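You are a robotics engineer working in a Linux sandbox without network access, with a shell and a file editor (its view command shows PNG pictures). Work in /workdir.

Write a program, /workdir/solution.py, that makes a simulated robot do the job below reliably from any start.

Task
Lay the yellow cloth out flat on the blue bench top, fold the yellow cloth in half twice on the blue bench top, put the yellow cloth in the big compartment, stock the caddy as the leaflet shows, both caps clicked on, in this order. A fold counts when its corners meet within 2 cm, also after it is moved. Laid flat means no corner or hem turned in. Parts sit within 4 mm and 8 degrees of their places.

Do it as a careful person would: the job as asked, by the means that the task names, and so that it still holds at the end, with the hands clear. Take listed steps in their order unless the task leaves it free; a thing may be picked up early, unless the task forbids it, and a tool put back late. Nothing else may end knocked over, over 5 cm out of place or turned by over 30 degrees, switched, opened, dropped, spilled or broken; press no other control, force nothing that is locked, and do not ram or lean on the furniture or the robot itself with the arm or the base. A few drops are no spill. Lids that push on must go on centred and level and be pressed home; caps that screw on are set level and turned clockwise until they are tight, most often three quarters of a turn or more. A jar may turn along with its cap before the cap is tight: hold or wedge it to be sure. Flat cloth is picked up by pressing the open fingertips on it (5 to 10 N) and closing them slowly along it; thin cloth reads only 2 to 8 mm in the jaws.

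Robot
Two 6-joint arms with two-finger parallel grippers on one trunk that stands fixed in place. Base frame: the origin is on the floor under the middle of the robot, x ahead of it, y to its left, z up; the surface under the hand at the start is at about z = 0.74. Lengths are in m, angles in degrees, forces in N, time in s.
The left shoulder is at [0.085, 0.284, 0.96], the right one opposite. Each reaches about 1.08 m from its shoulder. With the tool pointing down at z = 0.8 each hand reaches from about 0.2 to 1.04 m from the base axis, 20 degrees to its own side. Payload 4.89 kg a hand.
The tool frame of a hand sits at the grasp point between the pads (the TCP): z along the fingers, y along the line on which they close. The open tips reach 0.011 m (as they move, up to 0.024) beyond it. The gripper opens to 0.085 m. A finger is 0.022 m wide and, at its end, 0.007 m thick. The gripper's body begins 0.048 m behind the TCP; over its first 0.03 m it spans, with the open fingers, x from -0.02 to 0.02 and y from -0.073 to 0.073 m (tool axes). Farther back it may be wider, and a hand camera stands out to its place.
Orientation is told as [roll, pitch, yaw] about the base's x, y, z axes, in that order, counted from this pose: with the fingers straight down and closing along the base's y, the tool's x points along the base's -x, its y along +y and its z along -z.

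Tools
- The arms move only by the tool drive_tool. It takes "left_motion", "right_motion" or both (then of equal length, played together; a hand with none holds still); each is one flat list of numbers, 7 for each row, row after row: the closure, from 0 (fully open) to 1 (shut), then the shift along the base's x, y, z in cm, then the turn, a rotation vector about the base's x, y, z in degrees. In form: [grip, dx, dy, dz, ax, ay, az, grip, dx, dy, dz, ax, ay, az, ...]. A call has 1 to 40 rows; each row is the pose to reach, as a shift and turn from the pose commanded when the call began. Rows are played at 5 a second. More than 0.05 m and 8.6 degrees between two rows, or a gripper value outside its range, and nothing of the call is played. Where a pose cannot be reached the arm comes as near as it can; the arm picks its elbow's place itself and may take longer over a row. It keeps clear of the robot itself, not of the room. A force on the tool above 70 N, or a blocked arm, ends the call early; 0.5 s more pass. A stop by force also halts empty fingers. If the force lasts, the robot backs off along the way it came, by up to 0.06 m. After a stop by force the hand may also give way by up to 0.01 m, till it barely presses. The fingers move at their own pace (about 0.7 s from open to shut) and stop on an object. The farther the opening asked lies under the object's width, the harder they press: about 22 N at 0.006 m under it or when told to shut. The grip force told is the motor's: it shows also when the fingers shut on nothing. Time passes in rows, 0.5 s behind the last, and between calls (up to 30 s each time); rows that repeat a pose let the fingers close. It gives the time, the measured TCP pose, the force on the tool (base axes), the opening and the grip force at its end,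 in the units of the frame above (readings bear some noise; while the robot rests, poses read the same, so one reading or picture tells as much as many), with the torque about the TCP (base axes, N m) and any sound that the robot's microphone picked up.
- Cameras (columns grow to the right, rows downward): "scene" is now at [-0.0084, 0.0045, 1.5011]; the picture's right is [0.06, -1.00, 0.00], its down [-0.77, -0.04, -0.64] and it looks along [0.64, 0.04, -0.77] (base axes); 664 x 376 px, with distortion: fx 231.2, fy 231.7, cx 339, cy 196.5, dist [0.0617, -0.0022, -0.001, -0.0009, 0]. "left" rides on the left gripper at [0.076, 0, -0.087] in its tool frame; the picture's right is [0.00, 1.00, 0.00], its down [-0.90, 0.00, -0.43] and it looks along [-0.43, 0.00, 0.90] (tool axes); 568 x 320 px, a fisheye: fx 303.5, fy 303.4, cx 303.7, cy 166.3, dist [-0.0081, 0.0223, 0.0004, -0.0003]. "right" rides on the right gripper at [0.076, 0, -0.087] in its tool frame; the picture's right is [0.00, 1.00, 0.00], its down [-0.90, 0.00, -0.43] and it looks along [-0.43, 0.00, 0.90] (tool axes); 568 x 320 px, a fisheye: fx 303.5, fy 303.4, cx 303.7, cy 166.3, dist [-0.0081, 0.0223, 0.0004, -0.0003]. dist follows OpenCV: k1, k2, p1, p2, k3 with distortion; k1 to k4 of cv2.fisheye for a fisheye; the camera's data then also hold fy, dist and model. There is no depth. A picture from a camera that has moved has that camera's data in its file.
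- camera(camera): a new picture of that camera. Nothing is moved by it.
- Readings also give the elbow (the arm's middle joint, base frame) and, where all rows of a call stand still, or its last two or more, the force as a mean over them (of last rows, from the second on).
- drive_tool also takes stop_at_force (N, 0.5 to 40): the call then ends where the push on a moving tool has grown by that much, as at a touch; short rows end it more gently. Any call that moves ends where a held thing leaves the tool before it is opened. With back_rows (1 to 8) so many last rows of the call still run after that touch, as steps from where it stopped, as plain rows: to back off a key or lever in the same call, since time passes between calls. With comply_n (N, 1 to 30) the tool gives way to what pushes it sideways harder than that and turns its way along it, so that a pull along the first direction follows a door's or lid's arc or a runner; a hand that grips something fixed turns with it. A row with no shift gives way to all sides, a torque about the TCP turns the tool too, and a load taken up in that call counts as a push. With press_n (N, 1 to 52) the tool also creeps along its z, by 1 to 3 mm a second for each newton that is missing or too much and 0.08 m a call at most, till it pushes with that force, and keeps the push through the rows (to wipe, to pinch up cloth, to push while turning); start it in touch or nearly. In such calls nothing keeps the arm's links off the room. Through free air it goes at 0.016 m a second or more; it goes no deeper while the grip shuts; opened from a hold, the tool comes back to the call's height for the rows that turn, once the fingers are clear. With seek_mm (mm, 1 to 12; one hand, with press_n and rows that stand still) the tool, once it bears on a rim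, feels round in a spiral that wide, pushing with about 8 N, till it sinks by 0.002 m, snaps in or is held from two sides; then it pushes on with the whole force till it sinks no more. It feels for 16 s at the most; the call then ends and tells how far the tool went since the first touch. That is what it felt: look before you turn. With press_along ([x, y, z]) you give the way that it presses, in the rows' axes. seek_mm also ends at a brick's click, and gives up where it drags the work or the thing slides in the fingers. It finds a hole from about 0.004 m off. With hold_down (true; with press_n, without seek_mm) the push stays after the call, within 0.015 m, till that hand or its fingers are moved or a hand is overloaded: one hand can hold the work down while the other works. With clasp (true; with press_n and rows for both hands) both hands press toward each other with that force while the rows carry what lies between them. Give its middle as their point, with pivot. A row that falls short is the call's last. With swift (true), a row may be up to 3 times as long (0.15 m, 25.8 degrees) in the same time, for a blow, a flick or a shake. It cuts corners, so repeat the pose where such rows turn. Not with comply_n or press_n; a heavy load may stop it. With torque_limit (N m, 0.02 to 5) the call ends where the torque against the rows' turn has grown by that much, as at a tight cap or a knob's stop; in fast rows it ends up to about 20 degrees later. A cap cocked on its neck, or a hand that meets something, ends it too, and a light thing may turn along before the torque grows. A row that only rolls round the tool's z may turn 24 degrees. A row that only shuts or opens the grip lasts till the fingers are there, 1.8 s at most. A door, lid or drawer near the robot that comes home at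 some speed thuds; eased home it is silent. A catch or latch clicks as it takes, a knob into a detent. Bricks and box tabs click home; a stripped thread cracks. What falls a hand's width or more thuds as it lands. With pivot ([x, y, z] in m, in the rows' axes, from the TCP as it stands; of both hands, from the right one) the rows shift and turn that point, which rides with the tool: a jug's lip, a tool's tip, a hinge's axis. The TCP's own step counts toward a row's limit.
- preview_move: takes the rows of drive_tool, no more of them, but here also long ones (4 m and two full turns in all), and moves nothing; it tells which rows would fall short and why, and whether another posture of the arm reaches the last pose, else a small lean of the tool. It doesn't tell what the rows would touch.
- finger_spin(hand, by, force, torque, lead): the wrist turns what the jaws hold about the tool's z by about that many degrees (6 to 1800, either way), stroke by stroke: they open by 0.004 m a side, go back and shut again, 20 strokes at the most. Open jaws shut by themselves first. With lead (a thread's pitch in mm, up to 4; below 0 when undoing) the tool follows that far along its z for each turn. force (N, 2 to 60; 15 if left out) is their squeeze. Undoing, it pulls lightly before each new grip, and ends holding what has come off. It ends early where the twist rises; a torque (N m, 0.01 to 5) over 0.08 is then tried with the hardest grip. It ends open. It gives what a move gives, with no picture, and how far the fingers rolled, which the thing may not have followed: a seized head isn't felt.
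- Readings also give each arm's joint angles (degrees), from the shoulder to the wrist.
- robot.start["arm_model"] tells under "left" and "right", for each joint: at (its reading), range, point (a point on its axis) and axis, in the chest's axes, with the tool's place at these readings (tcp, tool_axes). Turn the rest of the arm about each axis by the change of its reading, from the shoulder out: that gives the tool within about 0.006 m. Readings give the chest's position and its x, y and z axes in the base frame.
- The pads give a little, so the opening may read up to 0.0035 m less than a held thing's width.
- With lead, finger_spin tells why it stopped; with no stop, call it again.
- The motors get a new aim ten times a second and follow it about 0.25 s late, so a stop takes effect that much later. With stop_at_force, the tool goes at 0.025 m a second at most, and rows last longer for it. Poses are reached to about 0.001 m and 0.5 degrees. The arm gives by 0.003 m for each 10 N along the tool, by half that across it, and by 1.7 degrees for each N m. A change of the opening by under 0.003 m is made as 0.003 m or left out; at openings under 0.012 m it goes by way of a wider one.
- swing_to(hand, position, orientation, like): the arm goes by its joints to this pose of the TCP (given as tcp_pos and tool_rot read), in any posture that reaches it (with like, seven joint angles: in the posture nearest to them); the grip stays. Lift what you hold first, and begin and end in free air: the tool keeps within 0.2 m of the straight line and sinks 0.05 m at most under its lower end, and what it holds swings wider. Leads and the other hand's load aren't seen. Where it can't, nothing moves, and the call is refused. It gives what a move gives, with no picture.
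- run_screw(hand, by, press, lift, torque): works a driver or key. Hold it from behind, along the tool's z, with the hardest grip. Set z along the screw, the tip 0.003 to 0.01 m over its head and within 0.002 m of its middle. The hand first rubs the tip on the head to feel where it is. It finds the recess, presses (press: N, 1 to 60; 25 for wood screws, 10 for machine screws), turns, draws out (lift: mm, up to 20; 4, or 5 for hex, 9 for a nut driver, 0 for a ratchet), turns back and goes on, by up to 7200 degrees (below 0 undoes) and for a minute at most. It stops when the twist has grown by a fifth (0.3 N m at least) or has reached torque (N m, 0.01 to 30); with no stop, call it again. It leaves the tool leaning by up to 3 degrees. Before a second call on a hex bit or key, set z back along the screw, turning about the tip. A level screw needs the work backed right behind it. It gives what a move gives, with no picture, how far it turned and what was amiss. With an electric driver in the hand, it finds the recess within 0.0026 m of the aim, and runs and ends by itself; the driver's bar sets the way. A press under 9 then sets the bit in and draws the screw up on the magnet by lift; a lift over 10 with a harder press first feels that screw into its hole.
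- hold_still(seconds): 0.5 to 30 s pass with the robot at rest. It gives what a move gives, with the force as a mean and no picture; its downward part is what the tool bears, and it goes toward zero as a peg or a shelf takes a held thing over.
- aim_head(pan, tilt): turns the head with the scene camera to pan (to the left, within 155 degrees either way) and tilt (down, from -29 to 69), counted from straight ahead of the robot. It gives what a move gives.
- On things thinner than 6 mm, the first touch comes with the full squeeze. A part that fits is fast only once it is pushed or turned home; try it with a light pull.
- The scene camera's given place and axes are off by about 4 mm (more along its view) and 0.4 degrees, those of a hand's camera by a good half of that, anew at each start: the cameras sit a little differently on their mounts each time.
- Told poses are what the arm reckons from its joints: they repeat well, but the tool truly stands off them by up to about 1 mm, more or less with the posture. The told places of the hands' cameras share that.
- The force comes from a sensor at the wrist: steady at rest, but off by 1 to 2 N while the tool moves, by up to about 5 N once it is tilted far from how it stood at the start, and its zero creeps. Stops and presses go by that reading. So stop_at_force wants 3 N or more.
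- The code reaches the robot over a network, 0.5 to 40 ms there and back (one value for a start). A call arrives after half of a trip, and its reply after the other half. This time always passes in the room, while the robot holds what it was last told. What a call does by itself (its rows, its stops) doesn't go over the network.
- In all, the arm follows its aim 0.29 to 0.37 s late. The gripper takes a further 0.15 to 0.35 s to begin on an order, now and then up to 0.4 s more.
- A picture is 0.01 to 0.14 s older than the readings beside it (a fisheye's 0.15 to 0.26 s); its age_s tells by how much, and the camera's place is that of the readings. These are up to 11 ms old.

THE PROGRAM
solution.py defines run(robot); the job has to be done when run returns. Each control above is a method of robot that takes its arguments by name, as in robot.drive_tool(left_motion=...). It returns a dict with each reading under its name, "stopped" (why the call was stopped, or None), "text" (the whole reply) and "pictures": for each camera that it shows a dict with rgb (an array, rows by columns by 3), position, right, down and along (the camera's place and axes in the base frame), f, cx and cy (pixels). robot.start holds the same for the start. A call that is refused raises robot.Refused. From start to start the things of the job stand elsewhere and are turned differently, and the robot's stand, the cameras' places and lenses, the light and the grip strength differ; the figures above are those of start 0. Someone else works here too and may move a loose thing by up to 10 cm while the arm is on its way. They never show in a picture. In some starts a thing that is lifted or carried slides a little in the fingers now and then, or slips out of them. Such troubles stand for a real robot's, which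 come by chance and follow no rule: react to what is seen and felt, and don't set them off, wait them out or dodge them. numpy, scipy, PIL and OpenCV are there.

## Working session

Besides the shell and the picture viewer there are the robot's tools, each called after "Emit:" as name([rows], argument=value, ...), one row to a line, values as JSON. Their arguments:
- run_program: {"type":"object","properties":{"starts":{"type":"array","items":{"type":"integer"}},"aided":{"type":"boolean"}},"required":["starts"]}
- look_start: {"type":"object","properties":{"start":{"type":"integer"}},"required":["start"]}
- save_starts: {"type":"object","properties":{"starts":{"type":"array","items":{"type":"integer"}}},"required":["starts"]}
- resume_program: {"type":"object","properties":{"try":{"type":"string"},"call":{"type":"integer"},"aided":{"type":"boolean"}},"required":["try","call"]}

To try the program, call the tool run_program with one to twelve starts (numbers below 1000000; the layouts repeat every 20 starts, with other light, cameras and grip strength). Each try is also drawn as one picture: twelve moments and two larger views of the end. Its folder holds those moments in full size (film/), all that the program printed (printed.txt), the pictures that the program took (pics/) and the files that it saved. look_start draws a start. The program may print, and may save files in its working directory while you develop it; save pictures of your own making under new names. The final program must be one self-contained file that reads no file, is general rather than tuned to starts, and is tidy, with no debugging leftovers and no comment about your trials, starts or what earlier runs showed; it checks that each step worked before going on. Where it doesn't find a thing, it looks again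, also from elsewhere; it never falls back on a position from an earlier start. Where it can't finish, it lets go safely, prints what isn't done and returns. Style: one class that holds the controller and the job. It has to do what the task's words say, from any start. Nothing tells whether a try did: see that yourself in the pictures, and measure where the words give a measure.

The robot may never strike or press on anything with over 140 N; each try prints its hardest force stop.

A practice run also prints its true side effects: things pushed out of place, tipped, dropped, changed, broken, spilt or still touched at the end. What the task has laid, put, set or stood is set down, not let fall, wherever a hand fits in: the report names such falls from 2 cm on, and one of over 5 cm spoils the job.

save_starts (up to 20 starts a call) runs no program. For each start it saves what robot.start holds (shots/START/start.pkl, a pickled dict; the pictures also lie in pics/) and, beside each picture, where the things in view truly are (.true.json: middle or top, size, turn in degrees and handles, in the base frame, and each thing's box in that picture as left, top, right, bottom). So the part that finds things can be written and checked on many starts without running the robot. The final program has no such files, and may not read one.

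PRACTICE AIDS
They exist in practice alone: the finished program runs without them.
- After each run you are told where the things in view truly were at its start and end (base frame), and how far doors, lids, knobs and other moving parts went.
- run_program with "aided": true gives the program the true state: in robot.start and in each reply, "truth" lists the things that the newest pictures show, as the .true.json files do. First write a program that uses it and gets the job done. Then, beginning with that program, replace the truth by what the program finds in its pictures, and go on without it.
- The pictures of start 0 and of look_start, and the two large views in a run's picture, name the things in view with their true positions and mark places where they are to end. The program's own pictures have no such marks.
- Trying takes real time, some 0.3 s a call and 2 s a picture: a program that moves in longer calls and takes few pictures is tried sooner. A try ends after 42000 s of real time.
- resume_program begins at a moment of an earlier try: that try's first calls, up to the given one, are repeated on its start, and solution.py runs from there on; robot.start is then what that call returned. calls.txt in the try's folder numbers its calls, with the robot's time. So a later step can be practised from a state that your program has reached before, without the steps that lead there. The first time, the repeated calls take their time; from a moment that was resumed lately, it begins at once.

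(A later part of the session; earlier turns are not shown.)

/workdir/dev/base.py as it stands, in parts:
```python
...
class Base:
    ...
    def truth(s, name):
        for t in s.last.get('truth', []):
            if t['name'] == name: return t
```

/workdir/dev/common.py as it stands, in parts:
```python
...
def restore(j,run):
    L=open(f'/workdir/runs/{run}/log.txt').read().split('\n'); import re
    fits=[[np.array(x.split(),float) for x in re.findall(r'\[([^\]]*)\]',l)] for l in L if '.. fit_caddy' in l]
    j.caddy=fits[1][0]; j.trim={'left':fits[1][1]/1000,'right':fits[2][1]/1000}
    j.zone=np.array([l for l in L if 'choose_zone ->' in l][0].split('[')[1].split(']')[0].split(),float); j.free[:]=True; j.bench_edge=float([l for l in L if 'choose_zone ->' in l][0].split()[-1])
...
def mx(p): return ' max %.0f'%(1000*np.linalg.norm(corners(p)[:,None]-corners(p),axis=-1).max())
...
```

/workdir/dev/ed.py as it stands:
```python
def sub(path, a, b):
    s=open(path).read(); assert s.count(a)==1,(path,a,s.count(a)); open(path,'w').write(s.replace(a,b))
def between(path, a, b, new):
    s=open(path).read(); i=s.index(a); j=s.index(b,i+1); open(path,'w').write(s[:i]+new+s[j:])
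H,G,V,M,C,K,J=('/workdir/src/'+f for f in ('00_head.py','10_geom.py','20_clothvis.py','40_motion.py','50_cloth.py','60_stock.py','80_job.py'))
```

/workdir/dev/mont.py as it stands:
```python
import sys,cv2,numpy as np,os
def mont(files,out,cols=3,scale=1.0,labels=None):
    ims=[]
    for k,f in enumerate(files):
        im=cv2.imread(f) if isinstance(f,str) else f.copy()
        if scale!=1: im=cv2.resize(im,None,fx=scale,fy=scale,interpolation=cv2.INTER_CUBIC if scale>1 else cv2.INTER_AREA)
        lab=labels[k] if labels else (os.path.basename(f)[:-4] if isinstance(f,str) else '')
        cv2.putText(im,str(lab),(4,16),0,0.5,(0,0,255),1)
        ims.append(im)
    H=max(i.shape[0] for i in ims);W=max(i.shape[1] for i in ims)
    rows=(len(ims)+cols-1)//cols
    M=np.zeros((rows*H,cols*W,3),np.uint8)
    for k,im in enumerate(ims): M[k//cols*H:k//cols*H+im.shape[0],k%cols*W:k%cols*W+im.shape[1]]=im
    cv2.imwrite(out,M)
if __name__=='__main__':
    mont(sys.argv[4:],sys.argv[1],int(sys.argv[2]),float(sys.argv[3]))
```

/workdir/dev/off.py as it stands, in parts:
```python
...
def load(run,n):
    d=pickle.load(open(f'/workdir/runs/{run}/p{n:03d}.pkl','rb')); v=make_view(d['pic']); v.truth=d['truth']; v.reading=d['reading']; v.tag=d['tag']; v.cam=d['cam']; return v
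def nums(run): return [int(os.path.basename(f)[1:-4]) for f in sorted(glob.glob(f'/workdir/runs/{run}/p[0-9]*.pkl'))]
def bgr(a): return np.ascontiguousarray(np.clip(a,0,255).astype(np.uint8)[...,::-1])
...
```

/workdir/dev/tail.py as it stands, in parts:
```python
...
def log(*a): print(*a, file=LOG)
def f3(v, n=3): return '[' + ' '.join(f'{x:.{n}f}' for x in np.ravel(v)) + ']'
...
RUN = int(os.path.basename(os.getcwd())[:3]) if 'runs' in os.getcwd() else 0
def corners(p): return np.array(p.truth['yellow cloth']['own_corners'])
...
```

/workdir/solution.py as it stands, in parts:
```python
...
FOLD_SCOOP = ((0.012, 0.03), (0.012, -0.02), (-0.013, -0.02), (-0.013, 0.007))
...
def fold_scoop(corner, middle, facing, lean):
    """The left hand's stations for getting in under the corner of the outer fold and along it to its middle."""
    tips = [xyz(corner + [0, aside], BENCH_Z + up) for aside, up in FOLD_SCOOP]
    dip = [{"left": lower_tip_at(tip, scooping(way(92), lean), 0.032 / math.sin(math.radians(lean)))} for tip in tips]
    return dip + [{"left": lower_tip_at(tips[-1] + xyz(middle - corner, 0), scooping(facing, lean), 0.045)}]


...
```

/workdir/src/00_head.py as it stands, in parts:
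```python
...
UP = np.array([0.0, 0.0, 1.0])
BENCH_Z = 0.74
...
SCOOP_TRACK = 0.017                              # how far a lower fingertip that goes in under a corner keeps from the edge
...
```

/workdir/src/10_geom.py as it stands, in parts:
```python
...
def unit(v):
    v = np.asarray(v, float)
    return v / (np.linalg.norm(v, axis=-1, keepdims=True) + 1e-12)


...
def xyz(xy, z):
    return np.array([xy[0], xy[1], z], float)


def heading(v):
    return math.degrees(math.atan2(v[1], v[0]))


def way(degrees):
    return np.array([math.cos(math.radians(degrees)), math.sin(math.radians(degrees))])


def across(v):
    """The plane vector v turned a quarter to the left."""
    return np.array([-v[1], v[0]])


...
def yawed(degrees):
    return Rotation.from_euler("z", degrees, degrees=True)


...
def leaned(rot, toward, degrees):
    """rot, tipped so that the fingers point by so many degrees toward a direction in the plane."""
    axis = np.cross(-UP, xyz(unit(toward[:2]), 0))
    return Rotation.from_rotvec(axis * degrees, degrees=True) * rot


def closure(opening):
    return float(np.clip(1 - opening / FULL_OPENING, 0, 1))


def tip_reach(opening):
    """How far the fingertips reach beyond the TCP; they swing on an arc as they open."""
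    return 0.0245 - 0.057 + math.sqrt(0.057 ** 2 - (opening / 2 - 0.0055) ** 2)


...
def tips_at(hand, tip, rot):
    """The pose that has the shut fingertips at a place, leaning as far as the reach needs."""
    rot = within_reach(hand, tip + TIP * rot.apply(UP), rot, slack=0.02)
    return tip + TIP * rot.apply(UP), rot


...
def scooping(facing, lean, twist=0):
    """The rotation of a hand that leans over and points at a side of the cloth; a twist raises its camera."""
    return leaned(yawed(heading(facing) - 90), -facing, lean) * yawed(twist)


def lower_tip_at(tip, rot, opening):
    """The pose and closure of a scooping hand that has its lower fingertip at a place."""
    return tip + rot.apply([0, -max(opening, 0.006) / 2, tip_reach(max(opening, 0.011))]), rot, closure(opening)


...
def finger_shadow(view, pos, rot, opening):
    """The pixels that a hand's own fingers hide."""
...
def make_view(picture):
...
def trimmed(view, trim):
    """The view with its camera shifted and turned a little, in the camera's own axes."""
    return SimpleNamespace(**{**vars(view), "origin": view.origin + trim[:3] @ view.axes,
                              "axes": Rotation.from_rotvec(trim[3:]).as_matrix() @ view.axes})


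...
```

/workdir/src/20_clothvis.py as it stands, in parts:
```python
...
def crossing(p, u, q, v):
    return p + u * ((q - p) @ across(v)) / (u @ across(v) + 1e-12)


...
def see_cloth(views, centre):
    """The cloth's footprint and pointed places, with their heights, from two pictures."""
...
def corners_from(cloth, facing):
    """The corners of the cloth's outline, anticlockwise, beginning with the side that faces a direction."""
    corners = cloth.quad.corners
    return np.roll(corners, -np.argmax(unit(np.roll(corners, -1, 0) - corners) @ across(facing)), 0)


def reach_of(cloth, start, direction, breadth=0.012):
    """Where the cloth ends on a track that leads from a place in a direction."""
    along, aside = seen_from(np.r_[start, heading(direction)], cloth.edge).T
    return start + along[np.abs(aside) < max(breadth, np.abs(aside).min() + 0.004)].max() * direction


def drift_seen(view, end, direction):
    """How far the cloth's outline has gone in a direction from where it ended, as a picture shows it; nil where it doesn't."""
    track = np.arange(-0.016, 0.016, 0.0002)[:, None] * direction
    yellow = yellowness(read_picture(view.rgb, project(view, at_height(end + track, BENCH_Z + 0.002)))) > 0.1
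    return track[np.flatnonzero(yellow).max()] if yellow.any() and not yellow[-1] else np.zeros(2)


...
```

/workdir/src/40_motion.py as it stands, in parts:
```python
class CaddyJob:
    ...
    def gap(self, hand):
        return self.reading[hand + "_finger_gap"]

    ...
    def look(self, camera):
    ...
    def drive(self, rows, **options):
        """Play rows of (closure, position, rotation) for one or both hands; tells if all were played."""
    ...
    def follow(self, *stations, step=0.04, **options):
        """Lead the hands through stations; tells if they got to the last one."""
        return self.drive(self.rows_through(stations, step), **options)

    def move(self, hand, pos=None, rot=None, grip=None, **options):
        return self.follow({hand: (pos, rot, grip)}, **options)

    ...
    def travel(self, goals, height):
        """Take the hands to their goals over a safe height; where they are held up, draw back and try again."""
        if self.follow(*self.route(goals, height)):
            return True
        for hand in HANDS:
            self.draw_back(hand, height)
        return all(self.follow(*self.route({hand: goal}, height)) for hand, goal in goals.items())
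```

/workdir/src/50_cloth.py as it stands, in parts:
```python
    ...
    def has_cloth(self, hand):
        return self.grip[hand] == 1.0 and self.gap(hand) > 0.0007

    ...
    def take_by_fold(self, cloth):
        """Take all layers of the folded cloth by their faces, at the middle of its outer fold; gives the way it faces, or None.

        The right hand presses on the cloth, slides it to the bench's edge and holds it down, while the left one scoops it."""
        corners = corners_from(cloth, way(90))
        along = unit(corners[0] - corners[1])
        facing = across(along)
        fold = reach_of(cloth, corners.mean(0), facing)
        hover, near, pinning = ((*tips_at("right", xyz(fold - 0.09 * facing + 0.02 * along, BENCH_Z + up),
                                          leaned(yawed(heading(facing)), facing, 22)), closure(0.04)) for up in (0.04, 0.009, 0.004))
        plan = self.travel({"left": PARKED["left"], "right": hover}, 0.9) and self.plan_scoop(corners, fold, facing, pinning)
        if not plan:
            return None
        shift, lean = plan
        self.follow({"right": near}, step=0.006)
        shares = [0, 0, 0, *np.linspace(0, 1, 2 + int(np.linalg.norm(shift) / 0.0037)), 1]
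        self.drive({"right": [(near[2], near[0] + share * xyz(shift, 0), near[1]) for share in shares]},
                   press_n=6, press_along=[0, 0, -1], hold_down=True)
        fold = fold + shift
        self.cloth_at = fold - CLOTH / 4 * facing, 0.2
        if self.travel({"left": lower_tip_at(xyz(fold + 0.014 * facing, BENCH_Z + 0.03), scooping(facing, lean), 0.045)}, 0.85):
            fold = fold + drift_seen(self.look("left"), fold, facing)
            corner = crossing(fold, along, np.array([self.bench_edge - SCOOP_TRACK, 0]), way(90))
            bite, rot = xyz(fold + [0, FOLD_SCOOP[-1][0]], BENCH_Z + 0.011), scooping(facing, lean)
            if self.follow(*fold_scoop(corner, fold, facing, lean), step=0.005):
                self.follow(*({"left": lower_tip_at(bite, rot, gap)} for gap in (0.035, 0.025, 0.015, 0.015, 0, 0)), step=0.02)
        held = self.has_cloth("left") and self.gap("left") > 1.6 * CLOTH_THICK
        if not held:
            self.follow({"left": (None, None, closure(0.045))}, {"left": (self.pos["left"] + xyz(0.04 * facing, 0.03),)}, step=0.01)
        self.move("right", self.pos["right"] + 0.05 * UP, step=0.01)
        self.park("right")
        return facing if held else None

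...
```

View /workdir/tmp/a.png

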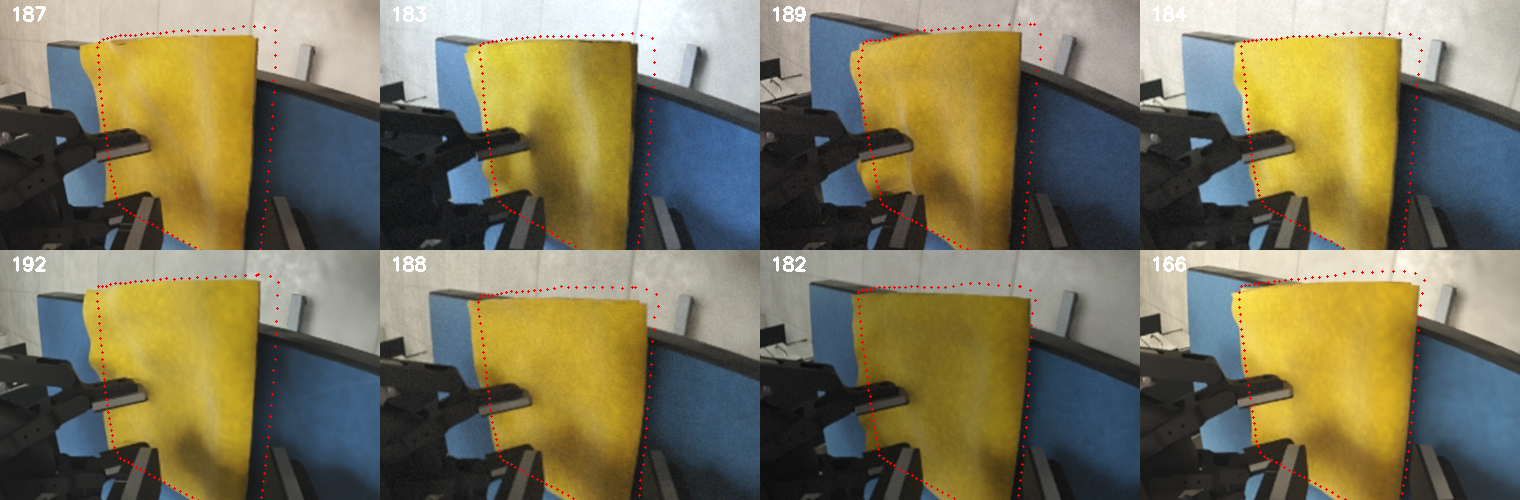

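```bash
cd /workdir; python3 dev/e19.py 065 | cut -c1-200; for s in 181 183 187 189 192 195 197; do echo -n "$s "; grep "RES True" runs/065_start$s/log.txt | sed -n 1,2p | cut -c10-100 | tr '\n' ' '; echo; done; grep -n "" runs/065_start184/calls.txt | sed -n 114,119p; grep -n "survey_cloth ->" -B1 runs/065_start184/log.txt | grep camera | cut -c1-30 | head -7 | tr '\n' ' '
```

```text
181 210 B (  0,  0, 3) (  1,  1, 3) (  4, -2, 4) (  2, -0, 2) (  2,  1, 2) T (293,  0,-5) (286, -2,22) (250, -6,38) ( 12,-12,36) ( -5, -8,12) tipR ( 27,-16,16) 21
182 173 B (  0,  0, 6) (  4,  3, 6) (  4,  1, 6) ( -2, -2, 6) ( -3, -2, 4) T (295,  0,-8) (291, -1,24) (252, -3,40) ( 15, -7,38) ( -0, -0,10) tipR ( 32,-10,16) 14
183 151 B (  0,  0, 6) (  1,  1, 6) (  2, -2, 6) (  2, -1, 6) (  2, -0, 4) T (293,  0,-13) (289,  1,24) (250, -0,42) ( 11, -8,40) ( -3, -4,16) tipR ( 30,-13,16) 18
184 114 B (  0,  0, 2) (  2,  2, 2) (  4, -1, 2) (  5,  0, 2) (  5,  1, 2) T (295, -0,-21) (290,  8,24) (253,  5,40) ( 13, -4,38) (  0,  1, 8) tipR ( 30, -9,16) 11
184 310 B (  0,  0, 3) (  0,  0, 3) (  1, -1, 3) ( -6,  0, 2) ( -6,  1, 2) T (293,  0,-14) (289,  3,24) (251,  1,40) (  7, -5,38) ( -7,  4, 8) tipR ( 26,-10,16) 9
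187 157 B (  0,  0, 6) (  3,  1, 4) (  3,  0, 4) (  1,  1, 4) (  1,  1, 4) T (292,  0,-14) (286,  4,18) (255,  2,30) ( 20, -4,31) (  8,  0,18) tipR ( 31, -7,16) 18
188 151 B (  0,  0, 6) (  3,  2, 6) (  3,  2, 6) (  2,  2, 8) (  0,  1, 4) T (294,  0,-18) (289,  5,24) (252,  2,40) ( 14, -2,39) (  3,  5,14) tipR ( 31, -7,16) 14
189 214 B (  0,  0, 4) (  6,  3, 4) (  7,  3, 4) (  6,  3, 4) (  5,  4, 4) T (291, -0,-8) (289, -0,20) (255, -0,34) ( 17,  5,36) (  8,  6, 9) tipR ( 32, -1,16) 19
191 150 B (  0,  0, 5) (  0,  0, 5) (  2, -1, 6) ( -2, -2, 6) ( -3, -2, 4) T (293, -0,-16) (289,  3,22) (252,  2,38) ( 15, -2,37) (  2,  4,12) tipR ( 31, -7,16) 13
192 170 B (  0,  0, 4) (  3,  2, 3) (  2,  2, 3) (  1,  4, 4) (  1,  4, 2) T (295,  0,-4) (287, -4,19) (252, -7,35) ( 15, -6,34) (  7,  0, 8) tipR ( 30, -6,16) 18
194 135 B (  0,  0, 5) (  0,  0, 5) (  0, -0, 5) ( -2,  1, 3) ( -2,  1, 2) T (290, -0,-14) (287,  2,22) (252,  0,36) ( 12, -4,36) ( -3,  1, 7) tipR ( 27,-10,16) 10
195 271 B (  0,  0, 2) (  6,  4, 2) (  6,  4, 2) (  1,  3, 2) (  1,  4, 2) T (290, -0,10) (286, -8,18) (249,-11,37) ( 15,-15,36) (  2, -6, 6) tipR ( 30, -6,16) 22
197 156 B (  0,  0, 8) (  1,  1, 8) (  2, -1, 8) ( -1, -1, 8) ( -1, -0, 6) T (293, -0,-16) (288,  1,26) (247, -0,44) (  9,-10,42) ( -7, -5,14) tipR ( 29,-15,16) 20
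181 [313 -493 1][308 -485 5][254 -200 -5][253 -203 -5]  max 299 [312 -490 1][307 -484 2][320 -497 12][318 -488 11]  max 21 
183 [306 -416 6][254 -125 -10][255 -121 -16][303 -408 6]  max 300 [306 -414 4][306 -414 14][311 -415 17][303 -406 4]  max 18 
187 [405 -495 6][365 -207 -9][359 -200 -18][402 -491 5]  max 300 [403 -494 4][404 -483 17][400 -487 20][401 -491 3]  max 18 
189 [356 -209 -13][403 -496 1][420 -506 6][353 -223 -2]  max 304 [409 -495 12][399 -493 1][415 -501 6][400 -494 6]  max 19 
192 [305 -240 -14][352 -534 3][354 -535 4][306 -247 6]  max 300 [345 -533 12][348 -534 1][350 -535 2][358 -523 4]  max 18 
195 [452 -442 1][453 -435 4][401 -152 12][417 -151 9]  max 295 [448 -441 1][448 -436 3][454 -446 4][462 -426 7]  max 22 
197 [303 -392 16][255 -104 -13][256 -100 -18][301 -390 1]  max 298 [303 -394 11][306 -397 12][311 -397 17][302 -390 1]  max 20 
114:114 264.5 s camera
115:115 271.9 s drive_tool
116:116 271.9 s preview_move
117:117 271.9 s preview_move
118:118 271.9 s preview_move
119:119 273.8 s drive_tool
41-#34 camera right view_cloth 71-#57 camera right view_cloth 96-#77 camera right view_cloth 121-#94 camera right view_clot 153-#114 camera right view_clo 183-#136 camera right view_clo 189-#140 camera right view_clo 
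```

```bash
cd /workdir; cat > dev/x37.py <<'E'
def exp(j, p):
    run='065_start184'; p.show=True; restore(j,run)
    def V(n):
        d=pickle.load(open(f'/workdir/runs/{run}/p{n:03d}.pkl','rb')); v=trimmed(make_view(d['pic']),j.trim['right']); r=d['reading']
        v.valid=np.float32(~finger_shadow(v,np.array(r['right_tcp_pos']),Rotation.from_euler('xyz',r['right_tool_rot'],degrees=True),r['right_finger_gap'])); return v
    cloth=see_cloth([V(112),V(114)],np.array([.42,-.4]))
    P=dict(op=.04,N=6,al=.02,depth=.013,over=0,rise=.007,back=.09)
    P.update({0:{},1:dict(op=.075,N=8,al=0.005),2:dict(depth=.005),3:dict(over=.025),4:dict(op=.075,N=8,al=0.005,depth=.007,rise=.006)}[(RUN-66)%5]); log('RES',P)
    self=j; corners_=corners_from(cloth, way(90)); along=unit(corners_[0]-corners_[1]); facing=across(along); fold=reach_of(cloth,corners_.mean(0),facing)
    hover,near,pinning=((*tips_at("right",xyz(fold-P['back']*facing+P['al']*along,BENCH_Z+up+tip_reach(P['op'])-tip_reach(.04)),leaned(yawed(heading(facing)),facing,22)),closure(P['op'])) for up in (.04,.009,.004))
    j.follow({'right':hover},{'right':hover},{'right':hover}); shift,lean=np.array([min(j.bench_edge-.026-corners_[1][0],0),.025]),38
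    j.follow({"right":near},step=.006); shares=[0,0,0,*np.linspace(0,1,2+int(np.linalg.norm(shift)/.0037)),1]
    j.drive({"right":[(near[2],near[0]+s*xyz(shift,0),near[1]) for s in shares]},press_n=P['N'],press_along=[0,0,-1],hold_down=True)
    fold=fold+shift
    j.travel({"left":lower_tip_at(xyz(fold+.014*facing,BENCH_Z+.03),scooping(facing,lean),.045)},.85)
    d=drift_seen(j.look("left"),fold,facing); fold=fold+d; C0=corners(p)
    def note(t): log('RES',t,f3((corners(p)-C0).mean(0)*1000,0),mx(p),'gap %.1f'%(j.gap('left')*1e3),'top',p.truth['yellow cloth']['top_z'])
    log('RES drift',f3(d*1000,1))
    corner=crossing(fold,along,np.array([j.bench_edge-SCOOP_TRACK,0]),way(90)); rot=scooping(facing,lean)
    tips=[xyz(corner+[0,a],BENCH_Z+u) for a,u in ((.012,.03),(.012,-.02),(-P['depth'],-.02),(-P['depth'],P['rise']))]
    j.follow(*[{"left":lower_tip_at(t,scooping(way(92),lean),.032/math.sin(math.radians(lean)))} for t in tips],step=.005); j.look('left'); note('dip')
    end=tips[-1]+xyz(fold-corner,0)
    j.follow({"left":lower_tip_at(end+xyz(P['over']*along,0),rot,.045)},step=.005); j.look('left'); note('slid')
    j.follow({"left":lower_tip_at(end,rot,.045)},{"left":lower_tip_at(xyz(fold+[0,-.013],BENCH_Z+.007),rot,.045)},step=.005)
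    bite=xyz(fold+[0,-.013],BENCH_Z+.011)
    j.follow(*({"left":lower_tip_at(bite,rot,g)} for g in (.035,.025,.015,.015,0,0)),step=.02); j.look('left'); note('shut')
    j.move("right",j.pos["right"]+.05*UP,step=.01); j.look('left'); note('unpinned')
E
./build.sh dev/x37.py; cat build.sh; sed -n 111,116p runs/065_start184/calls.txt
```

```text
built 2024 lines
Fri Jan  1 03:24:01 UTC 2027
#!/bin/sh
cd /workdir
cat src/*.py > solution.py
[ -n "$1" ] && cat dev/tail.py dev/common.py "$1" >> solution.py
python3 -m py_compile solution.py && echo built $(wc -l < solution.py) lines; date
111 262.6 s drive_tool
112 262.6 s camera
113 264.5 s drive_tool
114 264.5 s camera
115 271.9 s drive_tool
116 271.9 s preview_move
```

Emit:
resume_program(try="065_start184", call=115, aided=true)

```text
start 184: the program ran to its end; ended at 303 s after 14 calls; force stops 0; side effects: care cloth is still touched; picture: runs/066_start184/film.png
truly, at the start (base frame, m): yellow cloth middle [0.591, -0.251, 0.76], its own corners [[0.5, -0.308, 0.741], [0.6, -0.264, 0.741], [0.653, -0.13, 0.743], [0.588, -0.314, 0.741]], 21% lying open; blue bench top top [0.73, 0.17, 0.74], turned -90.0 degrees; big compartment top [0.615, 0.149, 0.748], turned -95.0 degrees; cleaning caddy middle [0.609, 0.09, 0.756], turned -95.0 degrees; spray bottle middle [0.406, 0.206, 0.794], turned 85.0 degrees; dust puffer middle [0.418, 0.142, 0.8], turned -90.0 degrees; gel pot middle [0.418, -0.046, 0.766], turned -90.0 degrees; key brush middle [0.361, 0.064, 0.781], turned -87.0 degrees; swab tube middle [0.434, 0.082, 0.783], turned -13.0 degrees; spray cap middle [0.361, 0.135, 0.752], turned -90.0 degrees; swab tube cap middle [0.418, 0.007, 0.752], turned -90.0 degrees; stock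 tray middle [0.418, 0.1, 0.746], turned -90.0 degrees; caddy leaflet middle [0.869, 0.153, 0.873], turned -88.0 degrees
truly, at the end (base frame, m): yellow cloth middle [0.395, -0.384, 0.749], its own corners [[0.323, -0.449, 0.742], [0.321, -0.45, 0.752], [0.322, -0.443, 0.753], [0.324, -0.441, 0.74]], 22% lying open; blue bench top top [0.73, 0.17, 0.74], turned -90.0 degrees; cleaning caddy middle [0.609, 0.09, 0.756], turned -95.0 degrees; dust puffer middle [0.418, 0.142, 0.8], turned -90.0 degrees; gel pot middle [0.418, -0.046, 0.766], turned -90.0 degrees; key brush middle [0.361, 0.064, 0.781], turned -87.0 degrees; swab tube middle [0.434, 0.082, 0.783], turned -13.0 degrees; spray cap middle [0.361, 0.135, 0.752], turned -90.0 degrees; swab tube cap middle [0.418, 0.007, 0.752], turned -90.0 degrees; stock tray middle [0.418, 0.1, 0.746], turned -90.0 degrees
```

```bash
cd /workdir; grep -E "RES|Trace|Error" runs/066_start184/log.txt; cat > dev/v37.py <<'E'
exec(open('/workdir/dev/off.py').read())
rows=[]
for r in sys.argv[1:]:
    run=os.path.basename(glob.glob(f'/workdir/runs/{r}_*')[0]); rows.append(np.hstack([cv2.resize(bgr(load(run,n).rgb)[:300,90:490],(300,225)) for n in nums(run)[:5]]))
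cv2.imwrite('/workdir/tmp/a.png',np.vstack(rows))
E
python3 dev/v37.py 066
```

```text
RES {'op': 0.04, 'N': 6, 'al': 0.02, 'depth': 0.013, 'over': 0, 'rise': 0.007, 'back': 0.09}
RES drift [1.6 -11.1]
RES dip [0 0 0]  max 12 gap 52.4 top 0.772
RES slid [-4 15 7]  max 22 gap 45.2 top 0.786
RES shut [-5 16 4]  max 17 gap 6.0 top 0.787
RES unpinned [-8 19 2]  max 15 gap 6.0 top 0.785
```

View /workdir/tmp/a.png

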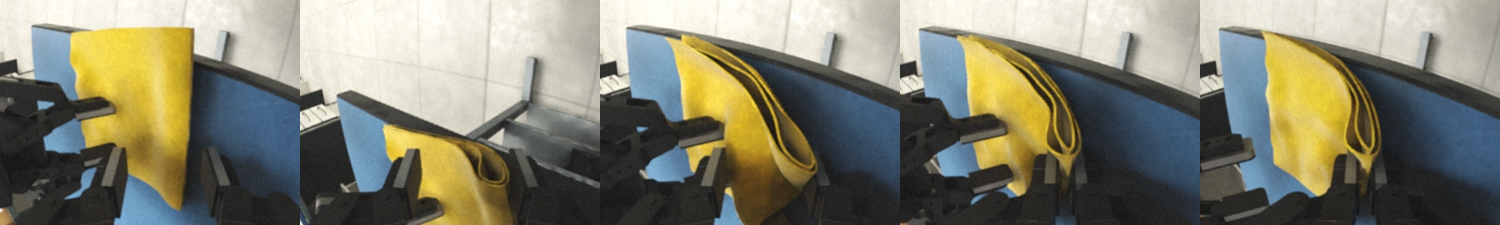

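Emit:
resume_program(try="065_start184", call=115, aided=true)

```text
start 184: the program ran to its end; ended at 302 s after 14 calls; force stops 0; side effects: care cloth is still touched; picture: runs/067_start184/film.png
truly, at the start (base frame, m): yellow cloth middle [0.591, -0.251, 0.76], its own corners [[0.5, -0.308, 0.741], [0.6, -0.264, 0.741], [0.653, -0.13, 0.743], [0.588, -0.314, 0.741]], 21% lying open; blue bench top top [0.73, 0.17, 0.74], turned -90.0 degrees; big compartment top [0.615, 0.149, 0.748], turned -95.0 degrees; cleaning caddy middle [0.609, 0.09, 0.756], turned -95.0 degrees; spray bottle middle [0.406, 0.206, 0.794], turned 85.0 degrees; dust puffer middle [0.418, 0.142, 0.8], turned -90.0 degrees; gel pot middle [0.418, -0.046, 0.766], turned -90.0 degrees; key brush middle [0.361, 0.064, 0.781], turned -87.0 degrees; swab tube middle [0.434, 0.082, 0.783], turned -13.0 degrees; spray cap middle [0.361, 0.135, 0.752], turned -90.0 degrees; swab tube cap middle [0.418, 0.007, 0.752], turned -90.0 degrees; stock tray middle [0.418, 0.1, 0.746], turned -90.0 degrees; caddy leaflet middle [0.869, 0.153, 0.873], turned -88.0 degrees
truly, at the end (base frame, m): yellow cloth middle [0.393, -0.382, 0.746], its own corners [[0.328, -0.458, 0.743], [0.325, -0.458, 0.749], [0.328, -0.457, 0.75], [0.327, -0.452, 0.741]], 24% lying open; blue bench top top [0.73, 0.17, 0.74], turned -90.0 degrees; cleaning caddy middle [0.609, 0.09, 0.756], turned -95.0 degrees; gel pot middle [0.418, -0.046, 0.766], turned -90.0 degrees; key brush middle [0.361, 0.064, 0.781], turned -87.0 degrees; swab tube cap middle [0.418, 0.007, 0.752], turned -90.0 degrees; stock tray middle [0.418, 0.1, 0.746], turned -90.0 degrees
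```

Emit:
resume_program(try="065_start184", call=115, aided=true)

```text
start 184: the program ran to its end; ended at 302 s after 14 calls; force stops 0; side effects: care cloth is still touched; picture: runs/068_start184/film.png
truly, at the start (base frame, m): yellow cloth middle [0.591, -0.251, 0.76], its own corners [[0.5, -0.308, 0.741], [0.6, -0.264, 0.741], [0.653, -0.13, 0.743], [0.588, -0.314, 0.741]], 21% lying open; blue bench top top [0.73, 0.17, 0.74], turned -90.0 degrees; big compartment top [0.615, 0.149, 0.748], turned -95.0 degrees; cleaning caddy middle [0.609, 0.09, 0.756], turned -95.0 degrees; spray bottle middle [0.406, 0.206, 0.794], turned 85.0 degrees; dust puffer middle [0.418, 0.142, 0.8], turned -90.0 degrees; gel pot middle [0.418, -0.046, 0.766], turned -90.0 degrees; key brush middle [0.361, 0.064, 0.781], turned -87.0 degrees; swab tube middle [0.434, 0.082, 0.783], turned -13.0 degrees; spray cap middle [0.361, 0.135, 0.752], turned -90.0 degrees; swab tube cap middle [0.418, 0.007, 0.752], turned -90.0 degrees; stock tray middle [0.418, 0.1, 0.746], turned -90.0 degrees; caddy leaflet middle [0.869, 0.153, 0.873], turned -88.0 degrees
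truly, at the end (base frame, m): yellow cloth middle [0.387, -0.385, 0.746], its own corners [[0.329, -0.465, 0.743], [0.328, -0.465, 0.749], [0.331, -0.465, 0.75], [0.328, -0.458, 0.741]], 25% lying open; blue bench top top [0.73, 0.17, 0.74], turned -90.0 degrees; cleaning caddy middle [0.609, 0.09, 0.756], turned -95.0 degrees; dust puffer middle [0.418, 0.142, 0.8], turned -90.0 degrees; gel pot middle [0.418, -0.046, 0.766], turned -90.0 degrees; key brush middle [0.361, 0.064, 0.781], turned -87.0 degrees; swab tube middle [0.434, 0.082, 0.783], turned -13.0 degrees; spray cap middle [0.361, 0.135, 0.752], turned -90.0 degrees; swab tube cap middle [0.418, 0.007, 0.752], turned -90.0 degrees; stock tray middle [0.418, 0.1, 0.746], turned -90.0 degrees
```

Emit:
resume_program(try="065_start184", call=115, aided=true)

```text
start 184: the program ran to its end; ended at 304 s after 14 calls; force stops 0; side effects: care cloth is still touched; picture: runs/069_start184/film.png
truly, at the start (base frame, m): yellow cloth middle [0.591, -0.251, 0.76], its own corners [[0.5, -0.308, 0.741], [0.6, -0.264, 0.741], [0.653, -0.13, 0.743], [0.588, -0.314, 0.741]], 21% lying open; blue bench top top [0.73, 0.17, 0.74], turned -90.0 degrees; big compartment top [0.615, 0.149, 0.748], turned -95.0 degrees; cleaning caddy middle [0.609, 0.09, 0.756], turned -95.0 degrees; spray bottle middle [0.406, 0.206, 0.794], turned 85.0 degrees; dust puffer middle [0.418, 0.142, 0.8], turned -90.0 degrees; gel pot middle [0.418, -0.046, 0.766], turned -90.0 degrees; key brush middle [0.361, 0.064, 0.781], turned -87.0 degrees; swab tube middle [0.434, 0.082, 0.783], turned -13.0 degrees; spray cap middle [0.361, 0.135, 0.752], turned -90.0 degrees; swab tube cap middle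 [0.418, 0.007, 0.752], turned -90.0 degrees; stock tray middle [0.418, 0.1, 0.746], turned -90.0 degrees; caddy leaflet middle [0.869, 0.153, 0.873], turned -88.0 degrees
truly, at the end (base frame, m): yellow cloth middle [0.39, -0.382, 0.746], its own corners [[0.328, -0.457, 0.743], [0.325, -0.459, 0.748], [0.327, -0.456, 0.75], [0.327, -0.45, 0.741]], 25% lying open; blue bench top top [0.73, 0.17, 0.74], turned -90.0 degrees; cleaning caddy middle [0.609, 0.09, 0.756], turned -95.0 degrees; dust puffer middle [0.418, 0.142, 0.8], turned -90.0 degrees; gel pot middle [0.418, -0.046, 0.766], turned -90.0 degrees; key brush middle [0.361, 0.064, 0.781], turned -87.0 degrees; swab tube middle [0.434, 0.082, 0.783], turned -13.0 degrees; spray cap middle [0.361, 0.135, 0.752], turned -90.0 degrees; swab tube cap middle [0.418, 0.007, 0.752], turned -90.0 degrees; stock tray middle [0.418, 0.1, 0.746], turned -90.0 degrees
```

```bash
cd /workdir; grep -hE "RES|Trace|Error" runs/06[789]_start184/log.txt; python3 dev/v37.py 067 068 069
```

```text
RES {'op': 0.075, 'N': 8, 'al': 0.005, 'depth': 0.013, 'over': 0, 'rise': 0.007, 'back': 0.09}
RES drift [1.6 -11.5]
RES dip [0 0 0]  max 12 gap 52.4 top 0.771
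RES slid [-2 4 4]  max 18 gap 45.2 top 0.781
RES shut [-3 5 2]  max 13 gap 4.8 top 0.77
RES unpinned [-4 9 1]  max 10 gap 4.4 top 0.771
RES {'op': 0.04, 'N': 6, 'al': 0.02, 'depth': 0.005, 'over': 0, 'rise': 0.007, 'back': 0.09}
RES drift [1.6 -10.9]
RES dip [0 0 0]  max 12 gap 52.4 top 0.766
RES slid [0 0 0]  max 12 gap 45.2 top 0.76
RES shut [-0 1 1]  max 11 gap 4.8 top 0.768
RES unpinned [-1 2 1]  max 12 gap 4.8 top 0.768
RES {'op': 0.04, 'N': 6, 'al': 0.02, 'depth': 0.013, 'over': 0.025, 'rise': 0.007, 'back': 0.09}
RES drift [1.5 -10.7]
RES dip [0 0 0]  max 12 gap 52.4 top 0.771
RES slid [-5 13 4]  max 18 gap 45.2 top 0.782
RES shut [-4 9 0]  max 12 gap 4.0 top 0.771
RES unpinned [-3 9 0]  max 12 gap 4.0 top 0.771
```

View /workdir/tmp/a.png

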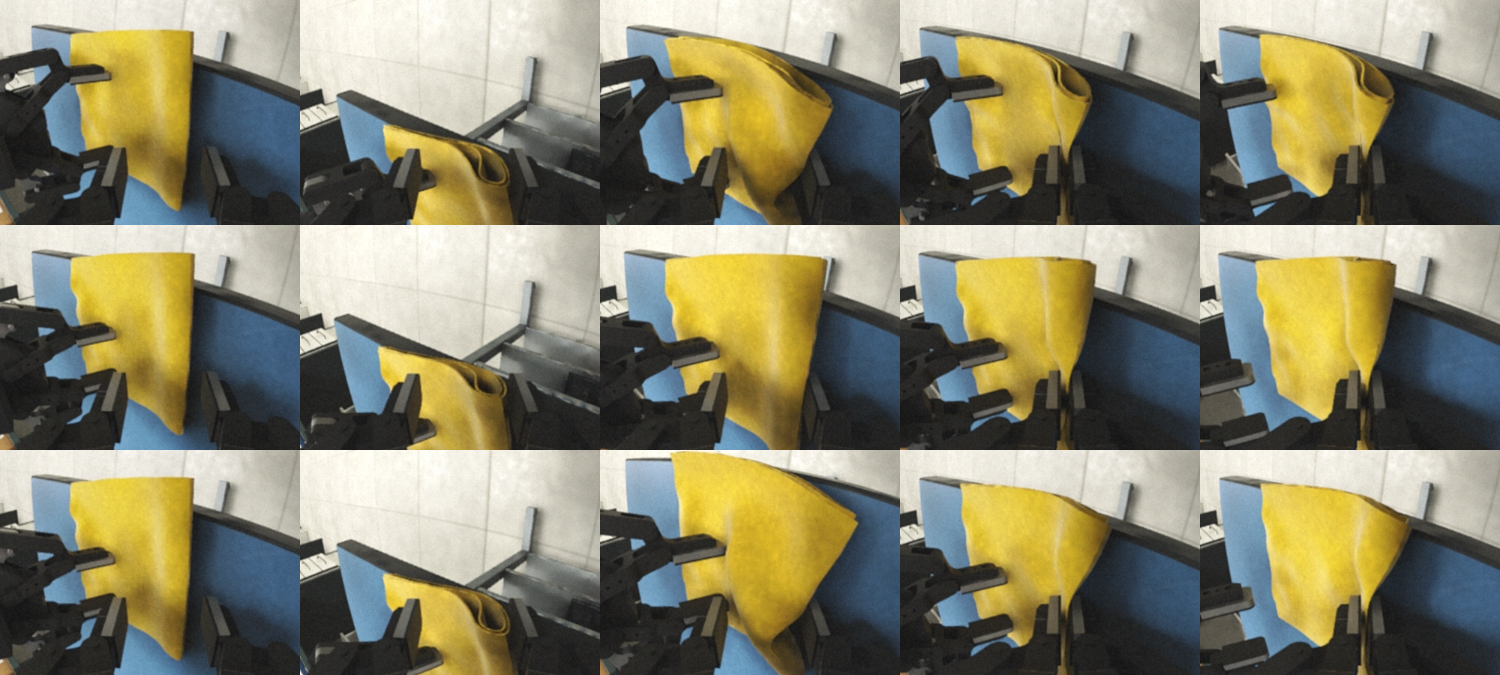

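```bash
cd /workdir; python3 - <<'E'
exec(open('/workdir/dev/ed.py').read())
between(C,'''            fold = fold + drift_seen(self.look("left"), fold, facing)''','''        held = self.has_cloth("left")''','''            drift = drift_seen(self.look("left"), fold, facing)
            track = fold + drift + np.clip(-drift @ facing - 0.003, 0, 0.008) * facing
            corner = crossing(track, along, np.array([self.bench_edge - SCOOP_TRACK, 0]), way(90))
            bite, rot = xyz(fold + drift + [0, FOLD_SCOOP[-1][0]], BENCH_Z + FOLD_SCOOP[-1][1]), scooping(facing, lean)
            if self.follow(*fold_scoop(corner, track, facing, lean), {"left": lower_tip_at(bite, rot, 0.045)}, step=0.005):
                self.follow(*({"left": lower_tip_at(bite + 0.004 * UP, rot, gap)} for gap in (0.035, 0.025, 0.015, 0.015, 0, 0)),
                            step=0.02)
''')
sub(C,'''        The right hand presses on the cloth, slides it to the bench's edge and holds it down, while the left one scoops it."""''','''        The right hand presses on the cloth, slides it to the bench's edge and holds it down, while the left one scoops it.
        A stiff fold bulges up and is seen farther back; the finger slides less deep under it, so as not to drag it along."""''')
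E
sed -n '/def take_by_fold/,/def stow/p' src/50_cloth.py; python3 dev/e28.py | tail -4
./build.sh; grep -nE "truth|open\(|pickle|print\(" solution.py; awk 'length>135' solution.py | wc -l
```

```text
    def take_by_fold(self, cloth):
        """Take all layers of the folded cloth by their faces, at the middle of its outer fold; gives the way it faces, or None.

        The right hand presses on the cloth, slides it to the bench's edge and holds it down, while the left one scoops it.
        A stiff fold bulges up and is seen farther back; the finger slides less deep under it, so as not to drag it along."""
        corners = corners_from(cloth, way(90))
        along = unit(corners[0] - corners[1])
        facing = across(along)
        fold = reach_of(cloth, corners.mean(0), facing)
        hover, near, pinning = ((*tips_at("right", xyz(fold - 0.09 * facing + 0.02 * along, BENCH_Z + up),
                                          leaned(yawed(heading(facing)), facing, 22)), closure(0.04)) for up in (0.04, 0.009, 0.004))
        plan = self.travel({"left": PARKED["left"], "right": hover}, 0.9) and self.plan_scoop(corners, fold, facing, pinning)
        if not plan:
            return None
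        shift, lean = plan
        self.follow({"right": near}, step=0.006)
        shares = [0, 0, 0, *np.linspace(0, 1, 2 + int(np.linalg.norm(shift) / 0.0037)), 1]
        self.drive({"right": [(near[2], near[0] + share * xyz(shift, 0), near[1]) for share in shares]},
                   press_n=6, press_along=[0, 0, -1], hold_down=True)
        fold = fold + shift
        self.cloth_at = fold - CLOTH / 4 * facing, 0.2
        if self.travel({"left": lower_tip_at(xyz(fold + 0.014 * facing, BENCH_Z + 0.03), scooping(facing, lean), 0.045)}, 0.85):
            drift = drift_seen(self.look("left"), fold, facing)
            track = fold + drift + np.clip(-drift @ facing - 0.003, 0, 0.008) * facing
            corner = crossing(track, along, np.array([self.bench_edge - SCOOP_TRACK, 0]), way(90))
            bite, rot = xyz(fold + drift + [0, FOLD_SCOOP[-1][0]], BENCH_Z + FOLD_SCOOP[-1][1]), scooping(facing, lean)
            if self.follow(*fold_scoop(corner, track, facing, lean), {"left": lower_tip_at(bite, rot, 0.045)}, step=0.005):
                self.follow(*({"left": lower_tip_at(bite + 0.004 * UP, rot, gap)} for gap in (0.035, 0.025, 0.015, 0.015, 0, 0)),
                            step=0.02)
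        held = self.has_cloth("left") and self.gap("left") > 1.6 * CLOTH_THICK
        if not held:
            self.follow({"left": (None, None, closure(0.045))}, {"left": (self.pos["left"] + xyz(0.04 * facing, 0.03),)}, step=0.01)
        self.move("right", self.pos["right"] + 0.05 * UP, step=0.01)
        self.park("right")
        return facing if held else None

    def stow(self, cloth):
[649 268 818][-0 0 -0] [420 -600 1050][0 0 -0]
[649 330 782][-0 0 -0] [420 -600 1050][0 0 -0]
[649 330 782][-0 0 -0] [420 -600 1050][0 0 -0]
[649 330 842][-0 0 -0] [420 -600 1050][0 0 -0]
built 1886 lines
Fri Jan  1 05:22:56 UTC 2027
1881:            print("A call was refused:", refusal)
1882:        print("Not done: " + "; ".join(undone) if undone else "The job is done.")
3
```

```bash
cd /workdir && ./build.sh && wc -l solution.py && python -c "import ast;ast.parse(open('solution.py').read())" && grep -n "open(\|savefig\|imwrite\|np.save\|truth" solution.py | head
```

```text
built 1886 lines
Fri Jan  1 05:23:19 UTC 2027
1886 solution.py
```

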